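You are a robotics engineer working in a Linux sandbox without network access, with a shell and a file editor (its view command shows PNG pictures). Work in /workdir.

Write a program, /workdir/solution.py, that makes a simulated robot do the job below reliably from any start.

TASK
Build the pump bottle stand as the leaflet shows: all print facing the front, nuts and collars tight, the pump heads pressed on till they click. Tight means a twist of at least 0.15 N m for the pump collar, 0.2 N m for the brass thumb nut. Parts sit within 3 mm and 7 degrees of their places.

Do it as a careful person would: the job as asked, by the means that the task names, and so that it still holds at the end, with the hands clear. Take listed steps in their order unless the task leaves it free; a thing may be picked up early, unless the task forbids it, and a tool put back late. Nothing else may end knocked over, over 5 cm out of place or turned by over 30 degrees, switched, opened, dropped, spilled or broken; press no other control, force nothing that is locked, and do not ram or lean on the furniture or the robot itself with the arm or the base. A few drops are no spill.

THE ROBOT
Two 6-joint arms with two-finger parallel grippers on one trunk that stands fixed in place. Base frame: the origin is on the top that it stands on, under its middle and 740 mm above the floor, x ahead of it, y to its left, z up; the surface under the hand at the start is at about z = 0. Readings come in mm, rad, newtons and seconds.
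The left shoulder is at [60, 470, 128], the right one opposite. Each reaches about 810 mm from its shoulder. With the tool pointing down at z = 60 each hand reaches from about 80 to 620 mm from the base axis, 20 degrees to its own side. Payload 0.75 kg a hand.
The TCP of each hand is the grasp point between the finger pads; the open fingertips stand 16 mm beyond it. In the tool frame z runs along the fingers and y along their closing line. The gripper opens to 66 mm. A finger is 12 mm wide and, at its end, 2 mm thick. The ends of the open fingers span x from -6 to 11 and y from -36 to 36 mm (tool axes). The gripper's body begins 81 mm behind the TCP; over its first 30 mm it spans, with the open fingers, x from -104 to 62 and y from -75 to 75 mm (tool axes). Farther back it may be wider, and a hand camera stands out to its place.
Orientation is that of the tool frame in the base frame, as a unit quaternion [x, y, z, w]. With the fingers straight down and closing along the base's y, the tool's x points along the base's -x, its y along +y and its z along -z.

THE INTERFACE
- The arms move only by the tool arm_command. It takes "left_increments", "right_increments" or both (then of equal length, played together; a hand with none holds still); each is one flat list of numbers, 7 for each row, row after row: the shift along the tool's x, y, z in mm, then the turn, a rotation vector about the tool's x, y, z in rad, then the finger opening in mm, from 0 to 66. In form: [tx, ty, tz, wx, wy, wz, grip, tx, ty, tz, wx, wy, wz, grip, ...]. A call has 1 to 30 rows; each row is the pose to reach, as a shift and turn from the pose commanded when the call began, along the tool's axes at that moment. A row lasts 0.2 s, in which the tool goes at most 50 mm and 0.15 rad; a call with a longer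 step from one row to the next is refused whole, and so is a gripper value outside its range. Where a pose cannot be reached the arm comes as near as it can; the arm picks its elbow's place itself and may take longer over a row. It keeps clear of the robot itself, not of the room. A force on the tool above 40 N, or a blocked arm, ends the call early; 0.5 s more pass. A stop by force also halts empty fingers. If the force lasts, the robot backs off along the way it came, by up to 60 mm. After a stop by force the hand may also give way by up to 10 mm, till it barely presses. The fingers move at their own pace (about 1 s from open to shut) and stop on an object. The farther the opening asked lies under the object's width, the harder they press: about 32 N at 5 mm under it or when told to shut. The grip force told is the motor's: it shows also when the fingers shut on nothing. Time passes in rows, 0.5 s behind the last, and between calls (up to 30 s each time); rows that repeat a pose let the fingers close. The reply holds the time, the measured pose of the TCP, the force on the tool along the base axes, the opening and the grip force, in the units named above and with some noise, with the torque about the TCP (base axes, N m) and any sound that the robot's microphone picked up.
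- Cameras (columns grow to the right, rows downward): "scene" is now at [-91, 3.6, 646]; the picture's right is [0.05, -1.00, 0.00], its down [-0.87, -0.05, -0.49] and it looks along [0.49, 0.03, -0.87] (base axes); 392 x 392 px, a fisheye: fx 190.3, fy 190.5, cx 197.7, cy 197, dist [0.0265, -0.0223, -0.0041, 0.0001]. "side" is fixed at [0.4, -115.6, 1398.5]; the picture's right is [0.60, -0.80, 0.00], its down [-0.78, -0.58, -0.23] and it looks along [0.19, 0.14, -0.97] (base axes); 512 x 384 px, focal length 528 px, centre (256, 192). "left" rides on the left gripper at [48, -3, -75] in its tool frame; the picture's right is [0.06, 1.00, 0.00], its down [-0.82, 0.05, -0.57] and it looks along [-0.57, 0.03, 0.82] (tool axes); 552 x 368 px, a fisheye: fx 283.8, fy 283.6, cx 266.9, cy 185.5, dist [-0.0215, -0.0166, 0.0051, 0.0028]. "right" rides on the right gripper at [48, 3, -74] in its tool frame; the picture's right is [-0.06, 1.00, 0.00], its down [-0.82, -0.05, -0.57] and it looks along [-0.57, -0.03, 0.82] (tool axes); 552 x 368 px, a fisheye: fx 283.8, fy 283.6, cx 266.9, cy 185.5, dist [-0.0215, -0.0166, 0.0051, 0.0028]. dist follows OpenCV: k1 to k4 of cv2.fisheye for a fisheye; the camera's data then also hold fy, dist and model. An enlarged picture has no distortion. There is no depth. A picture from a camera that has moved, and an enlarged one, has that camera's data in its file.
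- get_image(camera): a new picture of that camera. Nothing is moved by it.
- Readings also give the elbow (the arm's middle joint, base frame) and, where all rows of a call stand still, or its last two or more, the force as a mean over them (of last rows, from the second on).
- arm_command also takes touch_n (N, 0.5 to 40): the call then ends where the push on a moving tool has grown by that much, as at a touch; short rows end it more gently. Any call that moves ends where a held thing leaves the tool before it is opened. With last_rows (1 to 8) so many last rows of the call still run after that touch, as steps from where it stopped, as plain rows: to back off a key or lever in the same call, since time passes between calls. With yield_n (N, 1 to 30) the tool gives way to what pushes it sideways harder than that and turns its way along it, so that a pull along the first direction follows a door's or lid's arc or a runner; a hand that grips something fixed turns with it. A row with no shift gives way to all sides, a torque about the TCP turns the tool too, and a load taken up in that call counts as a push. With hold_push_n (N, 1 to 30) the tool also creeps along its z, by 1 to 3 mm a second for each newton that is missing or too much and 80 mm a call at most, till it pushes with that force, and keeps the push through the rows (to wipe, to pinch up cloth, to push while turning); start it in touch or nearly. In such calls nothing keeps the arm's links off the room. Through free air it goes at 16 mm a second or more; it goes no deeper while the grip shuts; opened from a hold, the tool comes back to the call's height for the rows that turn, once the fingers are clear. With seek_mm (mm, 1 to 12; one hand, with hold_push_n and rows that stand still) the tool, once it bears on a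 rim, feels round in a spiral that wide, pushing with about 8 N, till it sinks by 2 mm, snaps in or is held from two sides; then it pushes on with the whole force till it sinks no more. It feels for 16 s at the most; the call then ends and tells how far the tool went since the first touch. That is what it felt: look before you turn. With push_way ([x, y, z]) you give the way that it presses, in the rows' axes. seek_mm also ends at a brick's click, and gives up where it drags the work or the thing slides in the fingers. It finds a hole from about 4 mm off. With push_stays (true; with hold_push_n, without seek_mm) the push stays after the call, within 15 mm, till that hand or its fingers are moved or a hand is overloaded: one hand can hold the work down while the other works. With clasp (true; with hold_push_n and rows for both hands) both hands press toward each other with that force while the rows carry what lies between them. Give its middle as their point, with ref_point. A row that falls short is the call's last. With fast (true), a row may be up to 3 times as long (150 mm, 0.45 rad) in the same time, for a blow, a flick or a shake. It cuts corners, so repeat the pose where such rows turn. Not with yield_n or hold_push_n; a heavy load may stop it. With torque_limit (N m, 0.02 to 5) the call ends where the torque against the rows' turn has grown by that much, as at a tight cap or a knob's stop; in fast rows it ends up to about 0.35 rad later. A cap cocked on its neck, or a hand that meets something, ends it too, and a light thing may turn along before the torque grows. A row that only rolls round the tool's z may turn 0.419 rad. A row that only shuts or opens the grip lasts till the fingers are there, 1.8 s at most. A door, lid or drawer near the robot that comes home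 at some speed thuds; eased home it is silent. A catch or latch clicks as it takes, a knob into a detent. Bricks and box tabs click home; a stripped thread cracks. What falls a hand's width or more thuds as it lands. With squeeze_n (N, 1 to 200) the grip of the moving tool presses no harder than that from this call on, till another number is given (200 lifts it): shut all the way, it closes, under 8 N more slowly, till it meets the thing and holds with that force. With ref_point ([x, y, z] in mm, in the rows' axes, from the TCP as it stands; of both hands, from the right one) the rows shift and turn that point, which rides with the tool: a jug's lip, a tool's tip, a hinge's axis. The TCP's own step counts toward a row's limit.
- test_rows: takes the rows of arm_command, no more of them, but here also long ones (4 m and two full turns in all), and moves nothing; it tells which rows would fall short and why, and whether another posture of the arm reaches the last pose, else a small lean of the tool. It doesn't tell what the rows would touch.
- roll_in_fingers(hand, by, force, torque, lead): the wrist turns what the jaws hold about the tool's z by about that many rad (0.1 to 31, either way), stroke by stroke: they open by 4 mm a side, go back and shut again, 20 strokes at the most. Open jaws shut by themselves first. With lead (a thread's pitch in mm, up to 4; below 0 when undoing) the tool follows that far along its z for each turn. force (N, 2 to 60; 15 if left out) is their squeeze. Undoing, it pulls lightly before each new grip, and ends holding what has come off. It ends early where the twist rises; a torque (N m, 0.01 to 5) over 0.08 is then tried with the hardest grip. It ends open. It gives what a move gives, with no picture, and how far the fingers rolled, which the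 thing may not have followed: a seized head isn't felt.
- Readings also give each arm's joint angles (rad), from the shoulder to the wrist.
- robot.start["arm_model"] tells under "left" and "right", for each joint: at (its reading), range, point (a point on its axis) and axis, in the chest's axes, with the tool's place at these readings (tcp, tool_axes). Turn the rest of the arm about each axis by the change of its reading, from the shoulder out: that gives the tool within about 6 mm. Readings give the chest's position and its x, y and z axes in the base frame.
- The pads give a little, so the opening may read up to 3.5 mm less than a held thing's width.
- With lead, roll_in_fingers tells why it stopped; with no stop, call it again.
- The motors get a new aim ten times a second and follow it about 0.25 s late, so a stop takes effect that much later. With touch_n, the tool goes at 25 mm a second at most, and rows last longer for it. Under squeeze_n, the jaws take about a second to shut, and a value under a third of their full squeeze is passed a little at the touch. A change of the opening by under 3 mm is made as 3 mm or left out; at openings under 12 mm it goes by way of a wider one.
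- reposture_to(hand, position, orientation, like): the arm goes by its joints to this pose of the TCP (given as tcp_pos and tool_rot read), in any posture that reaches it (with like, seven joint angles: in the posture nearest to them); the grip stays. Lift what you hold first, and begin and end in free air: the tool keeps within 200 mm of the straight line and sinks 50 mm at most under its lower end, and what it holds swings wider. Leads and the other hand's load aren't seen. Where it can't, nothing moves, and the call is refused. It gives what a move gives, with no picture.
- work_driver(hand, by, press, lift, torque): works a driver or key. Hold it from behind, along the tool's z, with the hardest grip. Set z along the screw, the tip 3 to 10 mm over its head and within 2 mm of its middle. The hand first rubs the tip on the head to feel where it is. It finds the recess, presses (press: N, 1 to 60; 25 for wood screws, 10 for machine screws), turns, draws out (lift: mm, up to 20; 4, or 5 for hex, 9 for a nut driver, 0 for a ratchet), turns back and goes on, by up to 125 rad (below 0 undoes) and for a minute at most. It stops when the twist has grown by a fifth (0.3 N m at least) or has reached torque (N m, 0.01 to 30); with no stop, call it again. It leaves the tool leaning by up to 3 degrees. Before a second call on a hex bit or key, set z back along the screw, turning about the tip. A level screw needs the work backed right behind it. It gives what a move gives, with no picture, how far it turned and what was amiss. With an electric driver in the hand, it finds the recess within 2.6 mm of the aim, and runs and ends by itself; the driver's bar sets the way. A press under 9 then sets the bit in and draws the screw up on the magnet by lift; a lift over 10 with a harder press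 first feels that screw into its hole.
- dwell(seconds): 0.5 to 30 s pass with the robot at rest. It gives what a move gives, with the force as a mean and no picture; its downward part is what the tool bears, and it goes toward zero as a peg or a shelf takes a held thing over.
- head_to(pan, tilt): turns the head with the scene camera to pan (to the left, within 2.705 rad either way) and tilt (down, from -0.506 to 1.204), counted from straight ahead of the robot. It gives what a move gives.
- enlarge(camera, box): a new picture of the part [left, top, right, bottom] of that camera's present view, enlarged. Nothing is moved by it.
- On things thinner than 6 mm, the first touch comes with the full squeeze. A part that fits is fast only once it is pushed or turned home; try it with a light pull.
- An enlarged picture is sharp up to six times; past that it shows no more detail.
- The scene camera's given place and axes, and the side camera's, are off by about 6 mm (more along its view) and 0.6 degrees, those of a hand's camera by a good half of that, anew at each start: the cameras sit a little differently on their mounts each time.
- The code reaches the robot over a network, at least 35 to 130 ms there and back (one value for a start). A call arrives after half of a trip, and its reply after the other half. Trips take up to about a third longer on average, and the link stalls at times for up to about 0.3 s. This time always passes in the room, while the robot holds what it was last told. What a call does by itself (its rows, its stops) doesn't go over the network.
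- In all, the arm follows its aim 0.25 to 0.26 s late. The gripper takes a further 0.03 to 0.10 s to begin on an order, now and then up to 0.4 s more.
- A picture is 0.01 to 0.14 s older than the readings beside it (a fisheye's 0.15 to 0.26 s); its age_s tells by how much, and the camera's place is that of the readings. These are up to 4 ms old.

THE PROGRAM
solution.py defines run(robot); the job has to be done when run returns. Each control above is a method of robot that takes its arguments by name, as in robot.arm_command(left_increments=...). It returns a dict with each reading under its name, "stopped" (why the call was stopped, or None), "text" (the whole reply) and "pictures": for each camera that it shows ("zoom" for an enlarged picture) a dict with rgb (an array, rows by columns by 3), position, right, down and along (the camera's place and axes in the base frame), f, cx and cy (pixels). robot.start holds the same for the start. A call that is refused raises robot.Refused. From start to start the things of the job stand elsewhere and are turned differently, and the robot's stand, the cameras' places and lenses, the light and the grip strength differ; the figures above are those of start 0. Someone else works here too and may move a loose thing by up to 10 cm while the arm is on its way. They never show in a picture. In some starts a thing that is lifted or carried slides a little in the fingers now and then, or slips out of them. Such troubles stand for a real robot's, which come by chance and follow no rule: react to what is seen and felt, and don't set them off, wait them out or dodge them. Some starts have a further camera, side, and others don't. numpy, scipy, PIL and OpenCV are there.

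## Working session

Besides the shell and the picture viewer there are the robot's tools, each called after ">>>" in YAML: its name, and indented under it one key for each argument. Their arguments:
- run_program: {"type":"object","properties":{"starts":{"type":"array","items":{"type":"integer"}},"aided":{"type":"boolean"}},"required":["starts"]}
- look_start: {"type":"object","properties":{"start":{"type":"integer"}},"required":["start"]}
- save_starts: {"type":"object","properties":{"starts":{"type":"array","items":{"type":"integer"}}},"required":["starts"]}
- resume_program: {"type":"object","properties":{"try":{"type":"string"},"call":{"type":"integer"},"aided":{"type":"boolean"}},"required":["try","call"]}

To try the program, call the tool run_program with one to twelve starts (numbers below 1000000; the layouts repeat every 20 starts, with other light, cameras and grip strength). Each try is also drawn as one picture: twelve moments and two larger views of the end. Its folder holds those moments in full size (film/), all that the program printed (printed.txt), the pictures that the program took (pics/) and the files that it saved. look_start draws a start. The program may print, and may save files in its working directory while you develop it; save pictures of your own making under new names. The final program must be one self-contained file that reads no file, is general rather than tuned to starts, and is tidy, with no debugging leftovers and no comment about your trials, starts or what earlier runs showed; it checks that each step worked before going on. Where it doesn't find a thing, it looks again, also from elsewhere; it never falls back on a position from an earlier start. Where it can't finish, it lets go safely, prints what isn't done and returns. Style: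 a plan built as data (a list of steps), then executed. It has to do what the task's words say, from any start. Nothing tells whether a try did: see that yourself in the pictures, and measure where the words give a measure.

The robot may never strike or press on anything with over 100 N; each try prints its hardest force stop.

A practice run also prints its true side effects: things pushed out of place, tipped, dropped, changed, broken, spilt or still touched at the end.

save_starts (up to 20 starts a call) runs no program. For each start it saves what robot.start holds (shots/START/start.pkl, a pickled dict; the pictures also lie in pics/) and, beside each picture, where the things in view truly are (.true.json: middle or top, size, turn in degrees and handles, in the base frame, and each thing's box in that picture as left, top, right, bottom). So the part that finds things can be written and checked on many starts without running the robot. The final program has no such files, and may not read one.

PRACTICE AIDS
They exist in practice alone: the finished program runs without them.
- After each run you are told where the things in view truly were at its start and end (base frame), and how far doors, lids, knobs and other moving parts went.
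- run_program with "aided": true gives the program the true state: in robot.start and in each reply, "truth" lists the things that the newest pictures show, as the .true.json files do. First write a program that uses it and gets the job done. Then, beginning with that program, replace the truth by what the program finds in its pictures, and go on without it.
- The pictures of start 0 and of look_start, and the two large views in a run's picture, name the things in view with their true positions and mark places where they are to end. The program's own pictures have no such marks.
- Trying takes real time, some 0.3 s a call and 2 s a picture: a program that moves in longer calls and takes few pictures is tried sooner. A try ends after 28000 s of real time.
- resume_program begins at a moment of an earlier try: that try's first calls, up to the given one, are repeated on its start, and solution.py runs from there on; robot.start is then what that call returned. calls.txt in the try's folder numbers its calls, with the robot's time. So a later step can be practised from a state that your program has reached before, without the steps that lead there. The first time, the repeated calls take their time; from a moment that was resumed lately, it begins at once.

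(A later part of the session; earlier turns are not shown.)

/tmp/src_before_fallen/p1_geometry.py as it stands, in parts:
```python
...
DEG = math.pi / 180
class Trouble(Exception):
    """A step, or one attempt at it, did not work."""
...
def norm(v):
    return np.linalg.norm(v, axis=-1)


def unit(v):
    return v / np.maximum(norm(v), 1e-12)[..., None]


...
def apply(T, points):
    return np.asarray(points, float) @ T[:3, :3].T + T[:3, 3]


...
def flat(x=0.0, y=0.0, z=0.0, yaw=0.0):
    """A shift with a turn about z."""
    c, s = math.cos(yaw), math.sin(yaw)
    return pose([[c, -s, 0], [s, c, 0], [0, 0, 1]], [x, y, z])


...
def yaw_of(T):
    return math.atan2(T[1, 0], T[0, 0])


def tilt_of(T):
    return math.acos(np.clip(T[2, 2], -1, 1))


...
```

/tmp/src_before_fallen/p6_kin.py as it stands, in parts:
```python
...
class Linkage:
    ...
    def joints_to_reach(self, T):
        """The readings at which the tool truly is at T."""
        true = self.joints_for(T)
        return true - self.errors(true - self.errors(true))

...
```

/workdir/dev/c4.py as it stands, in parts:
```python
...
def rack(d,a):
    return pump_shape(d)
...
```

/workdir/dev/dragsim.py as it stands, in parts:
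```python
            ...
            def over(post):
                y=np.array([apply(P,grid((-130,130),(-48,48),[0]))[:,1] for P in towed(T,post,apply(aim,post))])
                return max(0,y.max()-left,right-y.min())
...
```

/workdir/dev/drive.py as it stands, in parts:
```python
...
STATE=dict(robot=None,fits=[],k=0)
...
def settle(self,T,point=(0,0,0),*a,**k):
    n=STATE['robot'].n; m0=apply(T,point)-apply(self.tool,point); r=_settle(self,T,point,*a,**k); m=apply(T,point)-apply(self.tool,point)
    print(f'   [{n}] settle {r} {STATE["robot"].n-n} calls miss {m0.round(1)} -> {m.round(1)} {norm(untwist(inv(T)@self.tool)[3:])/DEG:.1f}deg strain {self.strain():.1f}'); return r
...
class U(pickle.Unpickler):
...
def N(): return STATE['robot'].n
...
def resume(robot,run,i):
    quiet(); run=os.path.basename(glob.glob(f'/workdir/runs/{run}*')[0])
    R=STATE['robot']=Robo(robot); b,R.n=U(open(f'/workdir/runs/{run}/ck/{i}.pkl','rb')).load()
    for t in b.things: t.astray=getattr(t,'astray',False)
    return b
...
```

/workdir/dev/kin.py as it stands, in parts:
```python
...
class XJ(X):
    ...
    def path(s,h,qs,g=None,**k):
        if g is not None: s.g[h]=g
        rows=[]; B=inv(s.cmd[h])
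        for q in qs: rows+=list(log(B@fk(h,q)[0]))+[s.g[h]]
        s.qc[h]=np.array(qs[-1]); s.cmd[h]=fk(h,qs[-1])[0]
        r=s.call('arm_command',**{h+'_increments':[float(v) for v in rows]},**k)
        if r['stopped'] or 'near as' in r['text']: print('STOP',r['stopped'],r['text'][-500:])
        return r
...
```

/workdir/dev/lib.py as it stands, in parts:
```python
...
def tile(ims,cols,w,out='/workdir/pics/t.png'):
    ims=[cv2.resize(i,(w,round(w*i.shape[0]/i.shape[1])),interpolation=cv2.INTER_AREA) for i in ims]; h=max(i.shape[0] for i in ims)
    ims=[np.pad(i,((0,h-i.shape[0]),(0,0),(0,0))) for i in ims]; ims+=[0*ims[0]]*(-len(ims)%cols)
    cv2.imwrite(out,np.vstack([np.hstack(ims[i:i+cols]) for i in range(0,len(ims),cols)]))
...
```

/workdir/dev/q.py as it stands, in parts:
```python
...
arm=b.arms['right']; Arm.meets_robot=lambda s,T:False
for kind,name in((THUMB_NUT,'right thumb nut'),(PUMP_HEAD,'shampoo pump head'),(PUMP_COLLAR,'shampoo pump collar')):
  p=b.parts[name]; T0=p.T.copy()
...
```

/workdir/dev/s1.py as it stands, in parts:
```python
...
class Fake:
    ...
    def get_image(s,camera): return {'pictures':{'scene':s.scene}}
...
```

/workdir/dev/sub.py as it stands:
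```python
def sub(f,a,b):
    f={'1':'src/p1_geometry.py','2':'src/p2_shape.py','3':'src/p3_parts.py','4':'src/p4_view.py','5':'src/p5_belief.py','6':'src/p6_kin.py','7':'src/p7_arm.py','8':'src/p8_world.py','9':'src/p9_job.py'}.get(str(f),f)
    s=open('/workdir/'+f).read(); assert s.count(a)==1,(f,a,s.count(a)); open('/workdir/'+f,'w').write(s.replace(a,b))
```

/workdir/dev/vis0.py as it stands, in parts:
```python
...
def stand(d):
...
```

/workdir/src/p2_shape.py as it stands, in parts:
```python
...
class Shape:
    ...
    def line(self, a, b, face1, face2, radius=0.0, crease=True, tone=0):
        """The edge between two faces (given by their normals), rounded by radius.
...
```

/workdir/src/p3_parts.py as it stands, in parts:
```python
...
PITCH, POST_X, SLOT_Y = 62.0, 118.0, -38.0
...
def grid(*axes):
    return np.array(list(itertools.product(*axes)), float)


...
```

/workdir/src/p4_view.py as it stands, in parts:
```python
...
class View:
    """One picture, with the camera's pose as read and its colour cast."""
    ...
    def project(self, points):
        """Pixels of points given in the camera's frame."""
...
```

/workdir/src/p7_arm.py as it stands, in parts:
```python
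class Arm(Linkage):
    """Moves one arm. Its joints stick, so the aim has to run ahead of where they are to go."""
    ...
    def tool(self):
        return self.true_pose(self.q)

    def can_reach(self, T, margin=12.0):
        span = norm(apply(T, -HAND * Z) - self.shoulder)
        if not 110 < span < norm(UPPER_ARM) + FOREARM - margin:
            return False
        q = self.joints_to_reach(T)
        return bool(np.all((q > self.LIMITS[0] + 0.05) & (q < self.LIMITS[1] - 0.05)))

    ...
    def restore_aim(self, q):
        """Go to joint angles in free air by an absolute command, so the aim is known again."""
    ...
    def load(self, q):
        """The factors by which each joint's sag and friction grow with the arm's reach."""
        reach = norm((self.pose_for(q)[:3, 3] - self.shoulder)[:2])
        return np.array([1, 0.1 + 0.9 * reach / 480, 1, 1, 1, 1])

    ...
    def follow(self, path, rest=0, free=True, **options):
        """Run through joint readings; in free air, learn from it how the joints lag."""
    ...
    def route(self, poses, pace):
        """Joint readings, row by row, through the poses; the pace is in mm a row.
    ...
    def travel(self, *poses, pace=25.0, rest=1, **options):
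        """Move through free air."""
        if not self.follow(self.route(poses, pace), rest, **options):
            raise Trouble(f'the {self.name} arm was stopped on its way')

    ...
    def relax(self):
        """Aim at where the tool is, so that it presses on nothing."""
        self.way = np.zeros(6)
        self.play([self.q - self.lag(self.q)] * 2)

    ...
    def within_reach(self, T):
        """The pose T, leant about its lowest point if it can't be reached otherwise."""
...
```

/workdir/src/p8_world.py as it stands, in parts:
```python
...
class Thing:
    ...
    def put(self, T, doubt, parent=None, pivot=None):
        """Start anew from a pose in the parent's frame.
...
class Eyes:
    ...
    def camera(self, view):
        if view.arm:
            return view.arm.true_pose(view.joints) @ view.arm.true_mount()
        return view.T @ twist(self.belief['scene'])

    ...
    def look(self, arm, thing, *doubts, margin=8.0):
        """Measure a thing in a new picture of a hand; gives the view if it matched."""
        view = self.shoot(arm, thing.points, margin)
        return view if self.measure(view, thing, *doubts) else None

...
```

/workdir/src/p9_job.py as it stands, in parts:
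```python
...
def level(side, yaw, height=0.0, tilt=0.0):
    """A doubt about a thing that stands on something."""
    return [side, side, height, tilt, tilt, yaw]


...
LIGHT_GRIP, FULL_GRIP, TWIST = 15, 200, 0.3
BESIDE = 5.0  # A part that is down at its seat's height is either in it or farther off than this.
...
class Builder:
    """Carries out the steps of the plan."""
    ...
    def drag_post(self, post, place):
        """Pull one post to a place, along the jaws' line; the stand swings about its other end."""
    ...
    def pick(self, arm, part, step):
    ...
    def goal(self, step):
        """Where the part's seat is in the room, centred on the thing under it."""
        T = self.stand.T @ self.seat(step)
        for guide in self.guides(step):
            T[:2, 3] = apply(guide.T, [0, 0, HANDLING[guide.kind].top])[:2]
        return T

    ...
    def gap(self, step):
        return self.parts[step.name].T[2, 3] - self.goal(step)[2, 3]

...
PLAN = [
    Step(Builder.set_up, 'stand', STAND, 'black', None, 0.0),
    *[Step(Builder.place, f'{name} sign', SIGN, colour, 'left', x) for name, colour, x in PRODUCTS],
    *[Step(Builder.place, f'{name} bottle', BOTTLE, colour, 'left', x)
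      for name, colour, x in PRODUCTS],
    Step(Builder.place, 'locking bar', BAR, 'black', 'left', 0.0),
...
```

```bash
cd /workdir; sed -i "s/^def layout(s): .*/def layout(s):\n    t=json.load(open(glob.glob(f'shots\/{s}\/pics\/*scene*.true.json')[0])); return t if isinstance(t,list) else [v for v in t.values() if isinstance(v,list)][0]/" dev/dragsim.py; python dev/dragsim.py
```

```text
0 [267.0, 8.0] 158.0 (1, [0, 0, 0]) (1, [0, 0, 0]) (1, [0, 0, 0]) (1, [0, 0, 0])
1 [326.0, 76.0] -119.0 (3, [0, 32, 0]) (4, [0, 23, 0]) (4, [0, 0, 0]) (4, [0, 0, 0])
2 [307.0, -96.0] -93.0 (6, [39, 0, 0]) (5, [16, 0, 0]) (5, [0, 0, 0]) (5, [0, 0, 0])
3 [258.0, 15.0] -86.0 (6, [0, 0, 0]) (5, [0, 0, 0]) (6, [0, 0, 0]) (5, [0, 0, 0])
4 [288.0, 33.0] -91.0 (6, [0, 0, 0]) (4, [0, 0, 0]) (6, [0, 0, 0]) (4, [0, 0, 0])
5 [297.0, 18.0] -61.0 (7, [0, 0, 0]) (5, [0, 0, 0]) (7, [0, 0, 0]) (5, [0, 0, 0])
6 [341.0, 9.0] -99.0 (5, [0, 0, 0]) (5, [0, 0, 0]) (5, [0, 0, 0]) (5, [0, 0, 0])
7 [334.0, 21.0] -79.0 (6, [0, 0, 0]) (5, [0, 0, 0]) (6, [0, 0, 0]) (5, [0, 0, 0])
8 [331.0, 15.0] -143.0 (3, [0, 0, 0]) (4, [0, 0, 0]) (3, [0, 0, 0]) (4, [0, 0, 0])
9 [341.0, 5.0] 28.0 (6, [0, 0, 0]) (6, [0, 0, 0]) (6, [0, 0, 0]) (6, [0, 0, 0])
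10 [267.0, 33.0] 148.0 (1, [0, 0, 0]) (2, [0, 0, 0]) (1, [0, 0, 0]) (2, [0, 0, 0])
11 [262.0, -11.0] 179.0 (2, [0, 0, 0]) (2, [0, 0, 0]) (2, [0, 0, 0]) (2, [0, 0, 0])
12 [330.0, 61.0] -17.0 (7, [0, 0, 0]) (7, [0, 0, 0]) (7, [0, 0, 0]) (7, [0, 0, 0])
13 [333.0, 86.0] 14.0 (7, [0, 0, 0]) (6, [0, 0, 0]) (7, [0, 0, 0]) (6, [0, 0, 0])
14 [342.0, 13.0] -99.0 (5, [0, 0, 0]) (5, [0, 0, 0]) (5, [0, 0, 0]) (5, [0, 0, 0])
15 [310.0, 62.0] -99.0 (5, [0, 0, 0]) (5, [0, 0, 0]) (5, [0, 0, 0]) (5, [0, 0, 0])
16 [291.0, 16.0] -39.0 (6, [0, 0, 0]) (7, [0, 0, 0]) (6, [0, 0, 0]) (7, [0, 0, 0])
17 [304.0, 18.0] 69.0 (5, [0, 0, 0]) (4, [0, 0, 0]) (5, [0, 0, 0]) (4, [0, 0, 0])
18 [261.0, -18.0] 177.0 (2, [0, 0, 0]) (1, [0, 0, 0]) (2, [0, 0, 0]) (1, [0, 0, 0])
19 [292.0, 9.0] 35.0 (6, [0, 0, 0]) (6, [0, 0, 0]) (6, [0, 0, 0]) (6, [0, 0, 0])
```

```bash
cd /workdir; PYTHONPATH=dev python - <<'E'
from sub import sub
sub(9,"""            off = norm(apply(aim, posts) - apply(T, posts))
            if aim is goal and off.max() < 10:
                return
            self.drag_post(posts[off.argmax()], apply(aim, posts[off.argmax()]))
        raise Trouble('the stand does not get to its place')
""","""            drags = []
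            for post, place in zip(posts, apply(aim, posts)):
                swept = np.array([apply(P, PLATE_CORNERS)[:, 1] for P in self.towed(post, place)])
                into_trays = max(0, swept.max() - left, right - swept.min())
                way = norm(place - apply(T, post))
                if way > 10:
                    drags.append((way - 5 * into_trays, post, place))
            if not drags:
                return
            self.drag_post(*max(drags, key=lambda drag: drag[0])[1:])
        raise Trouble('the stand does not get to its place')

    def towed(self, post, place):
        \"\"\"The poses that the stand goes through when one post is pulled to a place.\"\"\"
        tail, poses = apply(self.stand.T, -1.1 * post), []
        for point in np.linspace(apply(self.stand.T, post), place, 20):
            ahead = unit(point - tail)
            tail = point - 2.1 * POST_X * ahead
            yaw = math.atan2(*(ahead * np.sign(post[0]))[1::-1])
            poses.append(flat(*point[:2], 0, yaw) @ flat(*-post))
        return poses
""")
sub(9,"""        arm.travel(over(place, 8), pace=10, free=False)
        for _ in range(3):
            if norm((over(place) - arm.tool)[:2, 3]) > 4:
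                arm.play([arm.aim + 0.8 * (arm.joints_to_reach(over(place)) - arm.q)] * 2)
""","""        going = arm.follow(arm.route([over(place, 8)], 10), rest=1, free=False)
        for _ in range(3):
            if going and norm((over(place) - arm.tool)[:2, 3]) > 4:
                going = arm.play([arm.aim + 0.8 * (arm.joints_to_reach(over(place)) - arm.q)] * 2)
""")
sub(9,"""        tail = apply(stand.T, -1.1 * post)
        for point in np.linspace(start, end, 20):
            ahead = unit(point - tail)
            tail = point - 2.1 * POST_X * ahead
        yaw = math.atan2(*(ahead * np.sign(post[0]))[1::-1])
        stand.put(flat(*end[:2], 0, yaw) @ flat(*-post), level(8, 4))
""","""        stand.put(self.towed(post, end)[-1], level(8, 4))
""")
sub(9,"LIGHT_GRIP, FULL_GRIP, TWIST","PLATE_CORNERS = grid((-130, 130), (-48, 48), [0])\nLIGHT_GRIP, FULL_GRIP, TWIST")
sub(9,"""            if lip <= floor + 2:
                return True
""","""            if lip <= floor + 2:
                return self.offside(step) < BESIDE
""")
sub(9,"""    def line_up(self, arm, step):""","""    def offside(self, step):
        return norm((self.parts[step.name].T - self.goal(step))[:2, 3])

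    def line_up(self, arm, step):""")
sub(9,"""            raise Trouble(f'the {part.name} is not seen on its thread')
""","""            raise Trouble(f'the {part.name} is not seen on its thread')
        if self.offside(step) > BESIDE:
            raise Trouble(f'the {part.name} is beside its thread')
""")
sub(9,"""        return (norm(off[:2, 3]) < BESIDE and off[2, 3] < gap and tilt_of(off) < 6.5 * DEG
                and abs(yaw_of(off)) < 6 * DEG)""","""        return (self.offside(step) < BESIDE and self.gap(step) < gap and tilt_of(off) < 6.5 * DEG
                and abs(yaw_of(off)) < 6 * DEG)""")
sub(9,"""            if norm((part.T - self.goal(step))[:2, 3]) < 15:""","""            if self.offside(step) < 15:""")
sub(7,'''    def within_reach(self, T):
        """The pose T, leant about its lowest point if it can't be reached otherwise."""''','''    def within_reach(self, T, margin=12.0):
        """The pose T, leant about its lowest point if it can't be reached otherwise."""''')
sub(7,"if self.can_reach(leant):","if self.can_reach(leant, margin):")
E
cat > solution.py <<'E'
import sys; sys.path.insert(0,'/workdir/dev')
import drive
from drive import *
def run(robot):
    b=drive.resume(robot,'055_start1004',9); arm=b.arms['right']
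    old=Arm.play
    def play(a,aims,*k,**o):
        r=old(a,aims,*k,**o); print(f'   [{N()}] play',len(aims),r,'tool',a.tool[:3,3].round(1),'F',a.force,'aim-q',((a.aim-a.q)*100).round(1),'way',a.way,'q',a.q); return r
    Arm.play=play
    print(arm.sag,arm.friction)
    try:
        s=PLAN[9]; p=b.parts[s.name]; b.pick(arm,p,s)
    except Exception: traceback.print_exc(file=sys.stdout)
    for c in('side','scene','right'):
        try: robot.get_image(camera=c)
        except Exception as e: print(e)
E
```

```text
(no output)
```

>>> resume_program:
  try: "055_start1004"
  call: 411
  aided: true

```text
start 1004: the program ran to its end; ended at 850 s after 14 calls; force stops 0; side effects: stand nut1 is still touched; picture: runs/056_start1004/film.png
truly, at the start (base frame, mm): bottle stand middle [288.0, 33.0, 62.0], turned -91.0 degrees; shampoo bottle middle [425.0, 325.0, 65.0], turned -90.0 degrees; shampoo sign middle [250.0, 255.0, 17.0], turned -90.0 degrees; pump body middle [440.0, -200.0, 72.0], turned -90.0 degrees; conditioner bottle middle [426.0, 261.0, 65.0], turned 22.0 degrees; conditioner sign middle [250.0, 395.0, 17.0], turned -90.0 degrees; pump body middle [440.0, -270.0, 72.0], turned -90.0 degrees; body wash bottle middle [425.0, 409.0, 65.0], turned -90.0 degrees; body wash sign middle [250.0, 325.0, 17.0], turned -90.0 degrees; pump body middle [440.0, -340.0, 72.0], turned -90.0 degrees; locking bar middle [325.0, 325.0, 18.0], turned -90.0 degrees; pump collar middle [305.0, -200.0, 13.0], turned -90.0 degrees; pump head middle [364.0, -200.0, 17.0], turned -90.0 degrees; pump collar middle [305.0, -270.0, 13.0], turned -90.0 degrees; pump head middle [364.0, -270.0, 17.0], turned -90.0 degrees; pump collar middle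 [305.0, -340.0, 13.0], turned -90.0 degrees
truly, at the end (base frame, mm): bottle stand middle [239.0, 3.0, 62.0], turned 158.0 degrees; shampoo bottle middle [296.0, -20.0, 69.0], turned 158.0 degrees; shampoo sign middle [311.0, 15.0, 21.0], turned 158.0 degrees; pump body middle [440.0, -200.0, 72.0], turned -90.0 degrees; conditioner bottle middle [239.0, 3.0, 69.0], turned 158.0 degrees; conditioner sign middle [254.0, 38.0, 21.0], turned 158.0 degrees; pump body middle [440.0, -270.0, 72.0], turned -90.0 degrees; body wash bottle middle [182.0, 27.0, 69.0], turned 158.0 degrees; body wash sign middle [196.0, 62.0, 21.0], turned 158.0 degrees; pump body middle [440.0, -340.0, 72.0], turned -90.0 degrees; locking bar middle [239.0, 4.0, 111.0], turned -22.0 degrees; pump collar middle [305.0, -200.0, 13.0], turned -90.0 degrees; pump head middle [364.0, -200.0, 17.0], turned -90.0 degrees; pump collar middle [305.0, -270.0, 13.0], turned -90.0 degrees; pump head middle [364.0, -270.0, 17.0], turned -90.0 degrees; pump collar middle [305.0, -340.0, 13.0], turned -90.0 degrees
```

```bash
cd /workdir; cat runs/056_start1004/log.txt | cut -c1-230; grep -h 'strain' runs/055_start1004/log.txt | awk '{print $NF}' | tr '\n' ' '
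```

```text
[ 0.    0.02  0.   -0.    0.    0.  ] [0.   0.02 0.   0.   0.   0.  ]
   [413] play 2 True tool [351.4 -38.9 172. ] F [-13.5 -20.6  -8.3] aim-q [-0.1 -0.5 -1.5  0.2  0.6 -0.2] way [ 0.  1. -1.  0.  1.  0.] q [ 0.96  0.61  0.85  0.05  1.7  -0.65]
   [414] play 19 True tool [ 223.7 -304.8   83.8] F [0.3 1.7 7.1] aim-q [-0.1  0.4  0.2  0.3 -0.4  0.2] way [-1.  1.  1.  1. -1.  1.] q [ 0.77 -0.3   2.4   0.05  1.05 -0.04]
   [415] see right thumb nut: ok 0.97 s2.0 d=[ 3.1  0.6 -0.1] [ 0.1  0.  -0.1]
   [416] play 6 True tool [ 237.4 -292.3   50.8] F [-8.1 -6.6  2.5] aim-q [-0.5  0.3 -1.2  0.4 -0.7 -0.2] way [-1.  1. -1.  1. -1. -1.] q [ 0.77 -0.16  2.39  0.06  0.92 -0.05]
   [417] see right thumb nut: ok 0.98 s0.9 d=[-0.3  0.2  0.1] [-0.1 -0.   0. ]
   [418] play 1 True tool [ 238.2 -291.9   50. ] F [-7.5 -4.3  1.9] aim-q [-0.3  0.3 -1.5  0.1 -0.3  0.3] way [-1.  1. -1.  1. -1. -1.] q [ 0.77 -0.16  2.39  0.06  0.92 -0.05]
   [417] settle True 1 calls miss [ 0.9  0.8 -0.8] -> [ 0.1  0.6 -0.1] 0.2deg strain 1.4
   [419] play 4 True tool [ 239.8 -291.1   27.8] F [0.7 2.  7.4] aim-q [ 0.2  0.1  0.1 -0.   0.1  0.6] way [-1.  1.  1.  1. -1.  1.] q [ 0.77 -0.1   2.42  0.06  0.82 -0.05]
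   [419] settle True 0 calls miss [-1.5 -0.2 -0.9] -> [-1.5 -0.2 -0.9] 0.6deg strain 1.7
   [420] play 2 True tool [ 239.7 -291.2   27.4] F [ 2.2  0.6 10.6] aim-q [ 0.2  0.  -0.  -0.   0.3  0.8] way [-1.  1.  1.  1. -1.  1.] q [ 0.77 -0.1   2.42  0.06  0.82 -0.05]
   [420] grip 0 -> 23.4 force 32.0
   [421] play 5 True tool [ 239.3 -292.    48.7] F [ -1.4   0.8 -10.5] aim-q [-0.2 -2.6 -1.2  0.3  0.5 -0.4] way [-1. -1. -1.  1.  1.  1.] q [ 0.76 -0.16  2.39  0.06  0.91 -0.04]
   [422] see right thumb nut (held): ok 0.94 s0.3 d=[ 0.1  0.3 -0.2] [-0.1 -0.  -0. ]
0.7 1.1 2.0 3.4 0.9 1.2 1.3 2.6 1.3 1.2 1.6 4.9 1.4 1.5 0.6 1.7 1.0 8.3 1.2 2.7 3.4 1.8 5.6 2.0 1.7 1.2 2.9 1.0 2.4 3.4 2.0 2.5 3.1 2.2 0.9 0.6 1.3 0.7 1.0 1.1 1.4 2.1 0.3 3.1 10.3 2.8 1.6 2.6 1.5 4.5 2.1 4.5 3.9 
```

```bash
cd /workdir; cat > solution.py <<'E'
import sys; sys.path.insert(0,'/workdir/dev')
import drive
from drive import *
def run(robot):
    b=drive.resume(robot,'055_start1004',9); arm=b.arms['right']
    old=Arm.play
    def play(a,aims,*k,**o):
        r=old(a,aims,*k,**o); print(f'   [{N()}] play',len(aims),r,'tool',a.tool[:3,3].round(1),'F',a.force,'aim-q',((a.aim-a.q)*100).round(1),'way',a.way[1:3],'q',(100*a.q[1:3]).round(1)); return r
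    Arm.play=play
    print(arm.sag*100,arm.friction*100)
    def grasp(self,arm,part,spin,hold,distance,way):
        over=lambda h:flat(*h*way)@part.T@spin@hold
        for i in range(6):
            try:
                print('---',over(0)[:3,3])
                arm.travel(over(distance),pace=12,rest=2,grip=37)
                self.eyes.look(arm,part,level(.5,.5),SHOVED)
                arm.travel(over(0),pace=8)
                arm.settle(over(0),side=1.5 if i<2 else 1,height=1.5 if i<2 else 1,angle=1.5*DEG)
            except Trouble as e:
                print(e); robot.get_image(camera='right'); robot.get_image(camera='scene'); arm.relax(); arm.travel(over(60)); arm.restore_aim(arm.q-arm.lag(arm.q))
    Builder.grasp=grasp
    s=PLAN[9]; p=b.parts[s.name]; b.pick(arm,p,s)
E
```

```text
(no output)
```

>>> resume_program:
  try: "055_start1004"
  call: 411

```text
start 1004: the program ran to its end; ended at 884 s after 54 calls; force stops 3, the hardest at 42 N; side effects: none; picture: runs/057_start1004/film.png
truly, at the start (base frame, mm): bottle stand middle [288.0, 33.0, 62.0], turned -91.0 degrees; shampoo bottle middle [425.0, 325.0, 65.0], turned -90.0 degrees; shampoo sign middle [250.0, 255.0, 17.0], turned -90.0 degrees; pump body middle [440.0, -200.0, 72.0], turned -90.0 degrees; conditioner bottle middle [426.0, 261.0, 65.0], turned 22.0 degrees; conditioner sign middle [250.0, 395.0, 17.0], turned -90.0 degrees; pump body middle [440.0, -270.0, 72.0], turned -90.0 degrees; body wash bottle middle [425.0, 409.0, 65.0], turned -90.0 degrees; body wash sign middle [250.0, 325.0, 17.0], turned -90.0 degrees; pump body middle [440.0, -340.0, 72.0], turned -90.0 degrees; locking bar middle [325.0, 325.0, 18.0], turned -90.0 degrees;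 pump collar middle [305.0, -200.0, 13.0], turned -90.0 degrees; pump head middle [364.0, -200.0, 17.0], turned -90.0 degrees; pump collar middle [305.0, -270.0, 13.0], turned -90.0 degrees; pump head middle [364.0, -270.0, 17.0], turned -90.0 degrees; pump collar middle [305.0, -340.0, 13.0], turned -90.0 degrees
truly, at the end (base frame, mm): bottle stand middle [239.0, 3.0, 62.0], turned 158.0 degrees; shampoo bottle middle [296.0, -20.0, 69.0], turned 158.0 degrees; shampoo sign middle [311.0, 15.0, 21.0], turned 158.0 degrees; pump body middle [431.0, -201.0, 72.0], turned -89.0 degrees; conditioner bottle middle [239.0, 3.0, 69.0], turned 158.0 degrees; conditioner sign middle [254.0, 38.0, 21.0], turned 158.0 degrees; pump body middle [433.0, -271.0, 72.0], turned -89.0 degrees; body wash bottle middle [182.0, 27.0, 69.0], turned 158.0 degrees; body wash sign middle [196.0, 62.0, 21.0], turned 158.0 degrees; pump body middle [434.0, -340.0, 72.0], turned -89.0 degrees; locking bar middle [239.0, 4.0, 111.0], turned -22.0 degrees; pump collar middle [296.0, -204.0, 13.0], turned -89.0 degrees; pump head middle [356.0, -203.0, 17.0], turned -89.0 degrees; pump collar middle [298.0, -274.0, 13.0], turned -89.0 degrees; pump head middle [357.0, -273.0, 17.0], turned -89.0 degrees; pump collar middle [299.0, -344.0, 13.0], turned -88.0 degrees
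```

```bash
cd /workdir; cat runs/057_start1004/log.txt | cut -c1-200
```

```text
[ 0.05  2.47  0.35 -0.01  0.09  0.09] [0.3  1.82 0.48 0.31 0.26 0.34]
   [413] play 2 True tool [351.4 -39.  171.7] F [-14.8 -21.   -8.1] aim-q [ 0.  -0.4 -1.7 -0.   0.8 -0.1] way [ 1. -1.] q [61.1 85.3]
   [414] play 18 True tool [ 224.8 -304.9   83.4] F [0.2 0.3 6.6] aim-q [ 0.3 -0.1  0.4 -0.  -0.4  0.8] way [1. 1.] q [-29.7 239.5]
   [415] see right thumb nut: ok 0.97 s2.2 d=[ 3.   0.9 -0.4] [ 0.   0.1 -0.1]
--- [ 238.74 -291.18   26.87]
   [416] play 6 True tool [ 237.6 -291.5   50.1] F [-7.1 -5.3  1.9] aim-q [-0.2  0.2 -1.4 -0.1 -0.2 -0.1] way [ 1. -1.] q [-16.  239.3]
   [417] see right thumb nut: ok 0.98 s1.0 d=[-0.5 -0.1  0. ] [-0.1 -0.   0. ]
   [418] play 4 True tool [ 238.8 -291.5   30.1] F [ 0.5 -0.1 19.9] aim-q [ 0.1  0.9  0.2 -0.6 -1.1  0.6] way [1. 1.] q [-10.8 242.2]
   [419] play 1 True tool [ 238.8 -291.3   30.2] F [-3.5 -5.9 25.9] aim-q [ 0.2  1.8  0.3 -0.4 -1.5  0.6] way [1. 1.] q [-10.8 242.2]
   [420] play 1 True tool [ 238.8 -291.2   30.1] F [-5.8 -8.6 32.2] aim-q [ 0.2  2.7  0.2 -0.3 -1.7  0.5] way [1. 1.] q [-10.8 242.4]
   [421] ! stops so far: 1, the hardest at 40 N | stopped in row 1 (right hand): the force on the tool passed its limit at 40 N (the readings are from after the stop); the commanded pose is now the me
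   [421] play 1 False tool [ 238.8 -291.    30.3] F [-0.7 -2.6  5.8] aim-q [-0.  -1.3 -0.4  0.  -0.1 -0.1] way [0. 0.] q [-10.8 242.3]
the right arm was stopped while lining up
   [422] play 2 True tool [ 238.8 -291.    30.4] F [ 0.2 -2.3  3. ] aim-q [-0.  -1.3 -0.4  0.  -0.1 -0.1] way [0. 0.] q [-10.9 242.3]
   [423] play 4 True tool [ 237.2 -293.4   82.8] F [ 0.   0.6 -9.7] aim-q [ 0.3 -2.8 -2.1  0.   1.1  0.7] way [-1. -1.] q [-23.1 233.4]
--- [ 238.34 -291.06   26.9 ]
   [425] play 5 True tool [ 238.4 -291.6   50.7] F [ 0.3 -0.2  5.5] aim-q [ 0.5  0.5 -0.2 -0.1 -0.1  0.7] way [1. 1.] q [-16.3 239.3]
   [426] see right thumb nut: ok 0.98 s0.9 d=[ 0.2 -0.2  0.1] [-0.1 -0.   0. ]
   [427] play 4 True tool [ 237.9 -290.4   30.4] F [-3.1 -4.3 17.4] aim-q [ 0.   1.   0.3 -0.3 -1.2  0.9] way [1. 1.] q [-10.8 242.1]
   [428] play 1 True tool [ 237.9 -290.3   30.3] F [-2.6 -3.7 25.5] aim-q [-0.1  1.9  0.4 -0.6 -1.7  1.1] way [1. 1.] q [-10.7 242.1]
   [429] play 1 True tool [ 238.  -290.2   30.2] F [-7.2 -4.9 34.7] aim-q [-0.3  2.8  0.4 -0.7 -2.   1.3] way [1. 1.] q [-10.8 242.2]
   [430] ! stops so far: 2, the hardest at 40 N | stopped in row 1 (right hand): the force on the tool passed its limit at 40 N (the readings are from after the stop); the commanded pose is now the me
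   [430] play 1 False tool [ 238.2 -290.2   30.4] F [-0.4 -0.3  4.4] aim-q [-0.  -1.3 -0.4  0.  -0.1 -0.1] way [0. 0.] q [-10.8 242.2]
the right arm was stopped while lining up
   [431] play 2 True tool [ 238.2 -290.2   30.5] F [-1.6 -0.9  2.4] aim-q [-0.  -1.2 -0.4  0.  -0.2 -0.1] way [0. 0.] q [-10.8 242.1]
   [432] play 4 True tool [ 238.5 -293.2   84.2] F [-0.2  0.1 -8.7] aim-q [ 0.3 -3.  -1.4  0.1  0.5  0.4] way [-1. -1.] q [-22.9 232.7]
--- [ 238.49 -291.24   26.93]
   [434] play 5 True tool [ 238.7 -291.    50.7] F [1.5 0.3 6.2] aim-q [-0.3  0.4 -0.1  0.7 -0.  -0.7] way [1. 1.] q [-16.1 239.1]
   [435] see right thumb nut: ok 0.98 s1.7 d=[0.4 0.7 0.2] [-0. -0.  0.]
   [436] play 4 True tool [ 239.4 -289.8   30.1] F [ 0.1 -0.6 21. ] aim-q [-0.   0.9  0.4  0.3 -1.   0.2] way [1. 1.] q [-10.3 241.7]
   [437] play 1 True tool [ 239.7 -289.6   26.6] F [ 1.  -1.5 11.6] aim-q [ 0.1  0.7 -0.   0.1  0.4  0.2] way [1. 1.] q [ -9.5 242.3]
   [438] play 1 True tool [ 239.8 -289.6   26.5] F [-1.3 -4.   8.6] aim-q [ 0.2  0.9 -0.2 -0.1  1.3  0.2] way [1. 1.] q [ -9.5 242.3]
   [439] play 1 True tool [ 239.7 -289.8   26.5] F [-0.2 -4.1  8.8] aim-q [ 0.1  0.9 -0.3  0.2  1.8 -0.9] way [1. 1.] q [ -9.3 242.2]
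   [440] play 1 True tool [ 239.1 -290.4   26.6] F [-2.1 -1.2  5.2] aim-q [ 0.3  0.7  0.  -0.1  1.3 -0.3] way [1. 1.] q [ -9.1 241.8]
   [436] settle True 4 calls miss [-0.7 -0.8 -3.1] -> [-0.4 -0.2  0.4] 0.1deg strain 4.4
--- [ 238.7  -290.57   26.95]
   [441] play 4 True tool [ 238.2 -292.2   48. ] F [-0.6  0.8 -9.4] aim-q [ 0.5 -2.8 -1.4  0.   0.4  1.1] way [-1. -1.] q [-15. 239.]
   [442] see right thumb nut: ok 0.23/0.98 s0.8 d=[-3.3 -3.   0.1] [-0.  0.  0.]
   [443] play 4 True tool [ 237.2 -293.7   28.1] F [2.  0.6 7.3] aim-q [ 0.7  0.   0.5 -0.1 -0.8  0.4] way [1. 1.] q [-10.7 243.1]
   [444] play 1 True tool [ 236.5 -293.4   27. ] F [3.5 1.3 7.9] aim-q [ 0.7 -0.   0.4  0.1 -0.3 -0. ] way [1. 1.] q [-10.6 243.4]
   [445] play 1 True tool [ 236.5 -293.4   26.7] F [5.2 1.7 8.8] aim-q [ 0.8 -0.2  0.5  0.2 -0.1 -0.1] way [1. 1.] q [-10.5 243.3]
   [446] play 1 True tool [ 236.5 -293.4   26.5] F [ 8.4  5.3 10.1] aim-q [ 1.  -0.2  0.4  0.2  0.4  0. ] way [1. 1.] q [-10.6 243.5]
   [443] settle True 3 calls miss [-1.8  0.2 -1.1] -> [-1.1 -0.2  0.4] 0.3deg strain 3.9
--- [ 235.38 -293.55   26.98]
   [447] play 4 True tool [ 235.4 -295.3   48.1] F [  0.3  -0.3 -11.1] aim-q [ 0.5 -2.7 -1.5  0.   0.7  0.6] way [-1. -1.] q [-16.5 240.6]
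   [448] see right thumb nut: ok 0.99 s5.2 d=[-2.2 -1.9 -0.1] [-0.1  0.   0. ]
   [449] play 4 True tool [ 235.1 -295.4   28.4] F [2.7 0.1 6.6] aim-q [ 0.5  0.3  0.4  0.3 -0.7  0.7] way [1. 1.] q [-11.8 244.1]
   [450] play 1 True tool [ 234.2 -294.7   27.4] F [ 0.8 -1.1  9.4] aim-q [ 0.2  0.4  0.3  0.6 -0.3 -0.5] way [1. 1.] q [-11.5 244.3]
   [449] settle True 1 calls miss [-1.7  0.2 -1.4] -> [-0.8 -0.5 -0.4] 0.5deg strain 2.2
--- [ 233.42 -295.22   26.99]
   [451] play 4 True tool [ 232.  -296.4   49. ] F [-0.4  0.4 -9.1] aim-q [ 0.  -2.3 -1.6  0.5  0.4 -0.3] way [-1. -1.] q [-17.7 241.5]
   [452] see right thumb nut: ok 0.98 s5.8 d=[-2.5 -1.9  0.1] [-0.  0. -0.]
   [453] play 4 True tool [ 231.2 -296.8   29.9] F [ 0.5  0.1 23.4] aim-q [ 0.8  1.   0.4 -0.6 -1.3  2. ] way [1. 1.] q [-13.3 245.1]
   [454] play 1 True tool [ 231.2 -296.8   29.8] F [-2.6 -4.7 27.3] aim-q [ 1.1  1.7  0.5 -1.2 -1.7  3. ] way [1. 1.] q [-13.3 245.2]
   [455] play 1 True tool [ 231.1 -296.6   29.8] F [-3.5 -8.6 36.4] aim-q [ 0.8  2.4  0.6 -1.  -2.2  2.8] way [1. 1.] q [-13.3 245.1]
   [456] ! stops so far: 3, the hardest at 42 N | stopped in row 1 (right hand): the force on the tool passed its limit at 42 N (the readings are from after the stop); the commanded pose is now the me
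   [456] play 1 False tool [ 231.1 -296.3   30.2] F [-0.8 -2.1  5.6] aim-q [-0.  -1.2 -0.5  0.  -0.1 -0.1] way [0. 0.] q [-13.5 245.2]
the right arm was stopped while lining up
   [457] play 2 True tool [ 231.2 -296.3   30.3] F [-0.6 -0.8  3.8] aim-q [ 0.  -1.1 -0.4  0.  -0.2 -0. ] way [0. 0.] q [-13.5 245.2]
   [458] play 4 True tool [ 230.7 -298.3   84.9] F [ 0.1  1.7 -9.9] aim-q [-0.2 -3.2 -1.2  0.6  0.1 -0.3] way [-1. -1.] q [-25.8 235.1]
```

```bash
cd /workdir; cat > dev/rim.py <<'E'
import sys; sys.path.insert(0,'/workdir/dev')
from drive import *
class Refused(Exception): pass
class R: n=0
STATE['robot']=R
ims=[]
for run in ('055_start1004','050_start210'):
    b,n=U(open(f'runs/{run}/ck/9.pkl','rb')).load()
    f=sorted(glob.glob(f'runs/{run}/pics/00[5-9]_*.png'))[-1]; p=json.load(open(f[:-3]+'json')); p['rgb']=cv2.imread(f)[:,:,::-1]
    v=View(p,np.ones(3)); C=inv(b.eyes.camera(v)); T=b.rack.T; print(T[:3,3],yaw_of(T)/DEG,[b.parts[k].T[:3,3] for k in('right thumb nut','shampoo pump head')])
    if T[0,1]>0: T=T@flat(yaw=math.pi)
    g=grid(np.arange(-150,150,.5),np.arange(-50,250,.5),[14]); uv=v.project(apply(C@T,g)).reshape(600,600,2).astype(np.float32)
    im=cv2.remap(np.ascontiguousarray(p['rgb'][:,:,::-1]),uv,None,cv2.INTER_CUBIC)
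    for a in range(0,600,40): cv2.line(im,(a+20,0),(a+20,8),(0,0,255)); cv2.putText(im,str((a+20)//2-50),(a+8,20),0,.35,(0,0,255)); cv2.line(im,(0,a+20),(8,a+20),(0,0,255)); cv2.putText(im,str((a+20)//2-150),(10,a+24),0,.35,(0,0,255))
    ims.append(im)
tile(ims,2,780)
E
python dev/rim.py
```

```text
[ 441.92 -271.61    0.07] 89.41587378025301 [array([ 235.72, -291.91,    4.  ]), array([ 378.28, -201.56,    4.  ])]
[ 437.95 -269.93    0.03] 89.77914228796463 [array([ 248.77, -310.05,    4.01]), array([ 373.86, -200.21,    4.  ])]
```

View /workdir/pics/t.png

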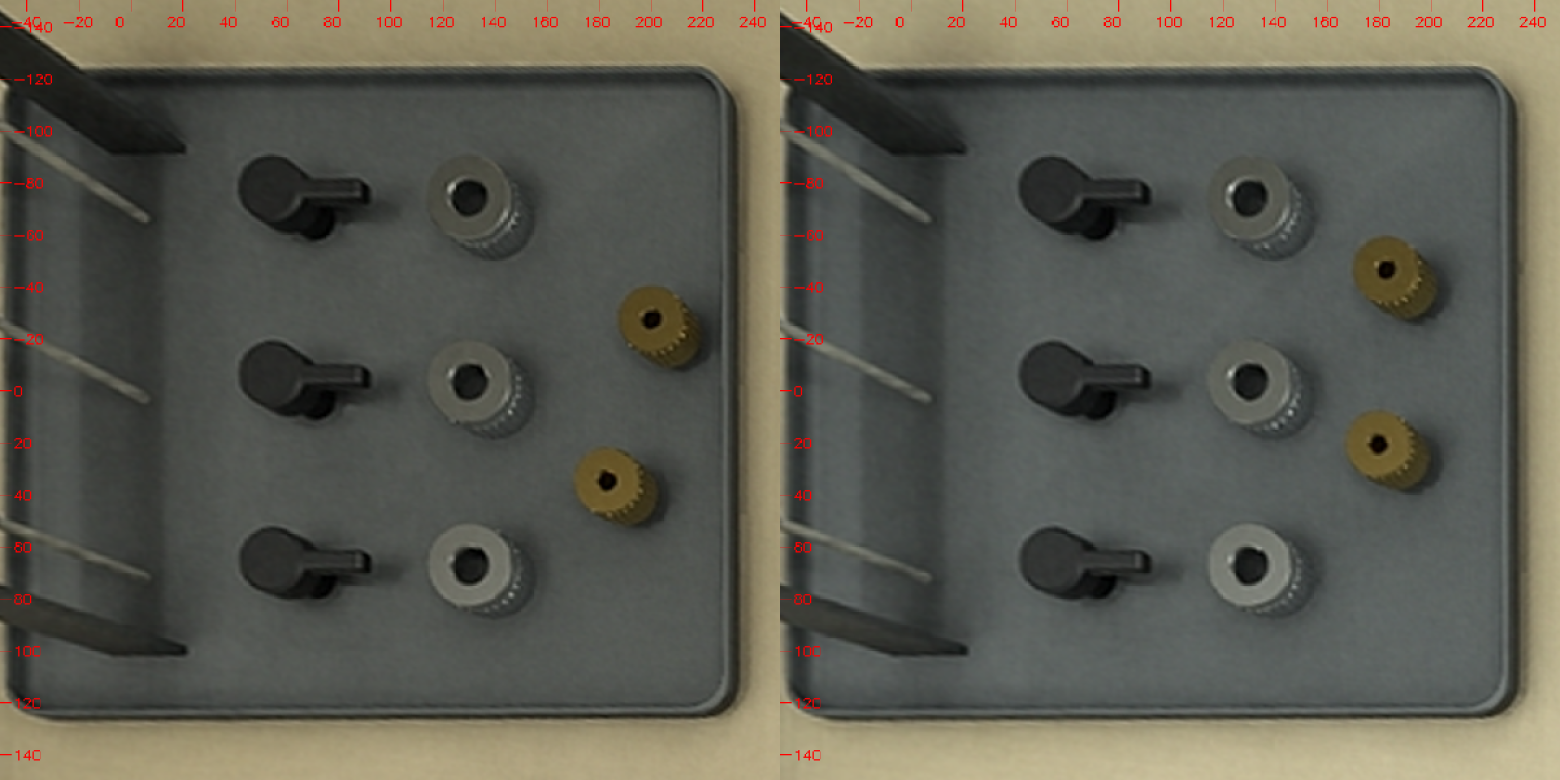

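```bash
cd /workdir; ls src dev; wc -l src/*; cat dev/make.sh; cat dev/sub.py
```

```text
dev:
__pycache__
ba.py
c1.py
c2.py
c3.py
c4.py
c5.py
d1.py
d2.py
d3.py
dragsim.py
drive.py
f1.py
f2.py
f3.py
f4.py
f5.py
f6.py
f7.py
f8.py
g1.py
k0.py
k1.py
k2.py
k3.py
k4.py
kin.py
lib.py
make.sh
mnt.py
ov.py
pp.py
q.py
rig.py
rim.py
s1.py
s2.py
s3.py
s4.py
sub.py
t1.py
tile.py
vis0.py
w1.py
x0.py

src:
p1_geometry.py
p2_shape.py
p3_parts.py
p4_view.py
p5_belief.py
p6_kin.py
p7_arm.py
p8_world.py
p9_job.py
   83 src/p1_geometry.py
  124 src/p2_shape.py
  175 src/p3_parts.py
  155 src/p4_view.py
   76 src/p5_belief.py
   78 src/p6_kin.py
  260 src/p7_arm.py
  335 src/p8_world.py
  768 src/p9_job.py
 2054 total
#!/bin/sh
cat /workdir/src/p*.py > ${1:-/workdir/solution.py}
def sub(f,a,b):
    f={'1':'src/p1_geometry.py','2':'src/p2_shape.py','3':'src/p3_parts.py','4':'src/p4_view.py','5':'src/p5_belief.py','6':'src/p6_kin.py','7':'src/p7_arm.py','8':'src/p8_world.py','9':'src/p9_job.py'}.get(str(f),f)
    s=open('/workdir/'+f).read(); assert s.count(a)==1,(f,a,s.count(a)); open('/workdir/'+f,'w').write(s.replace(a,b))
```

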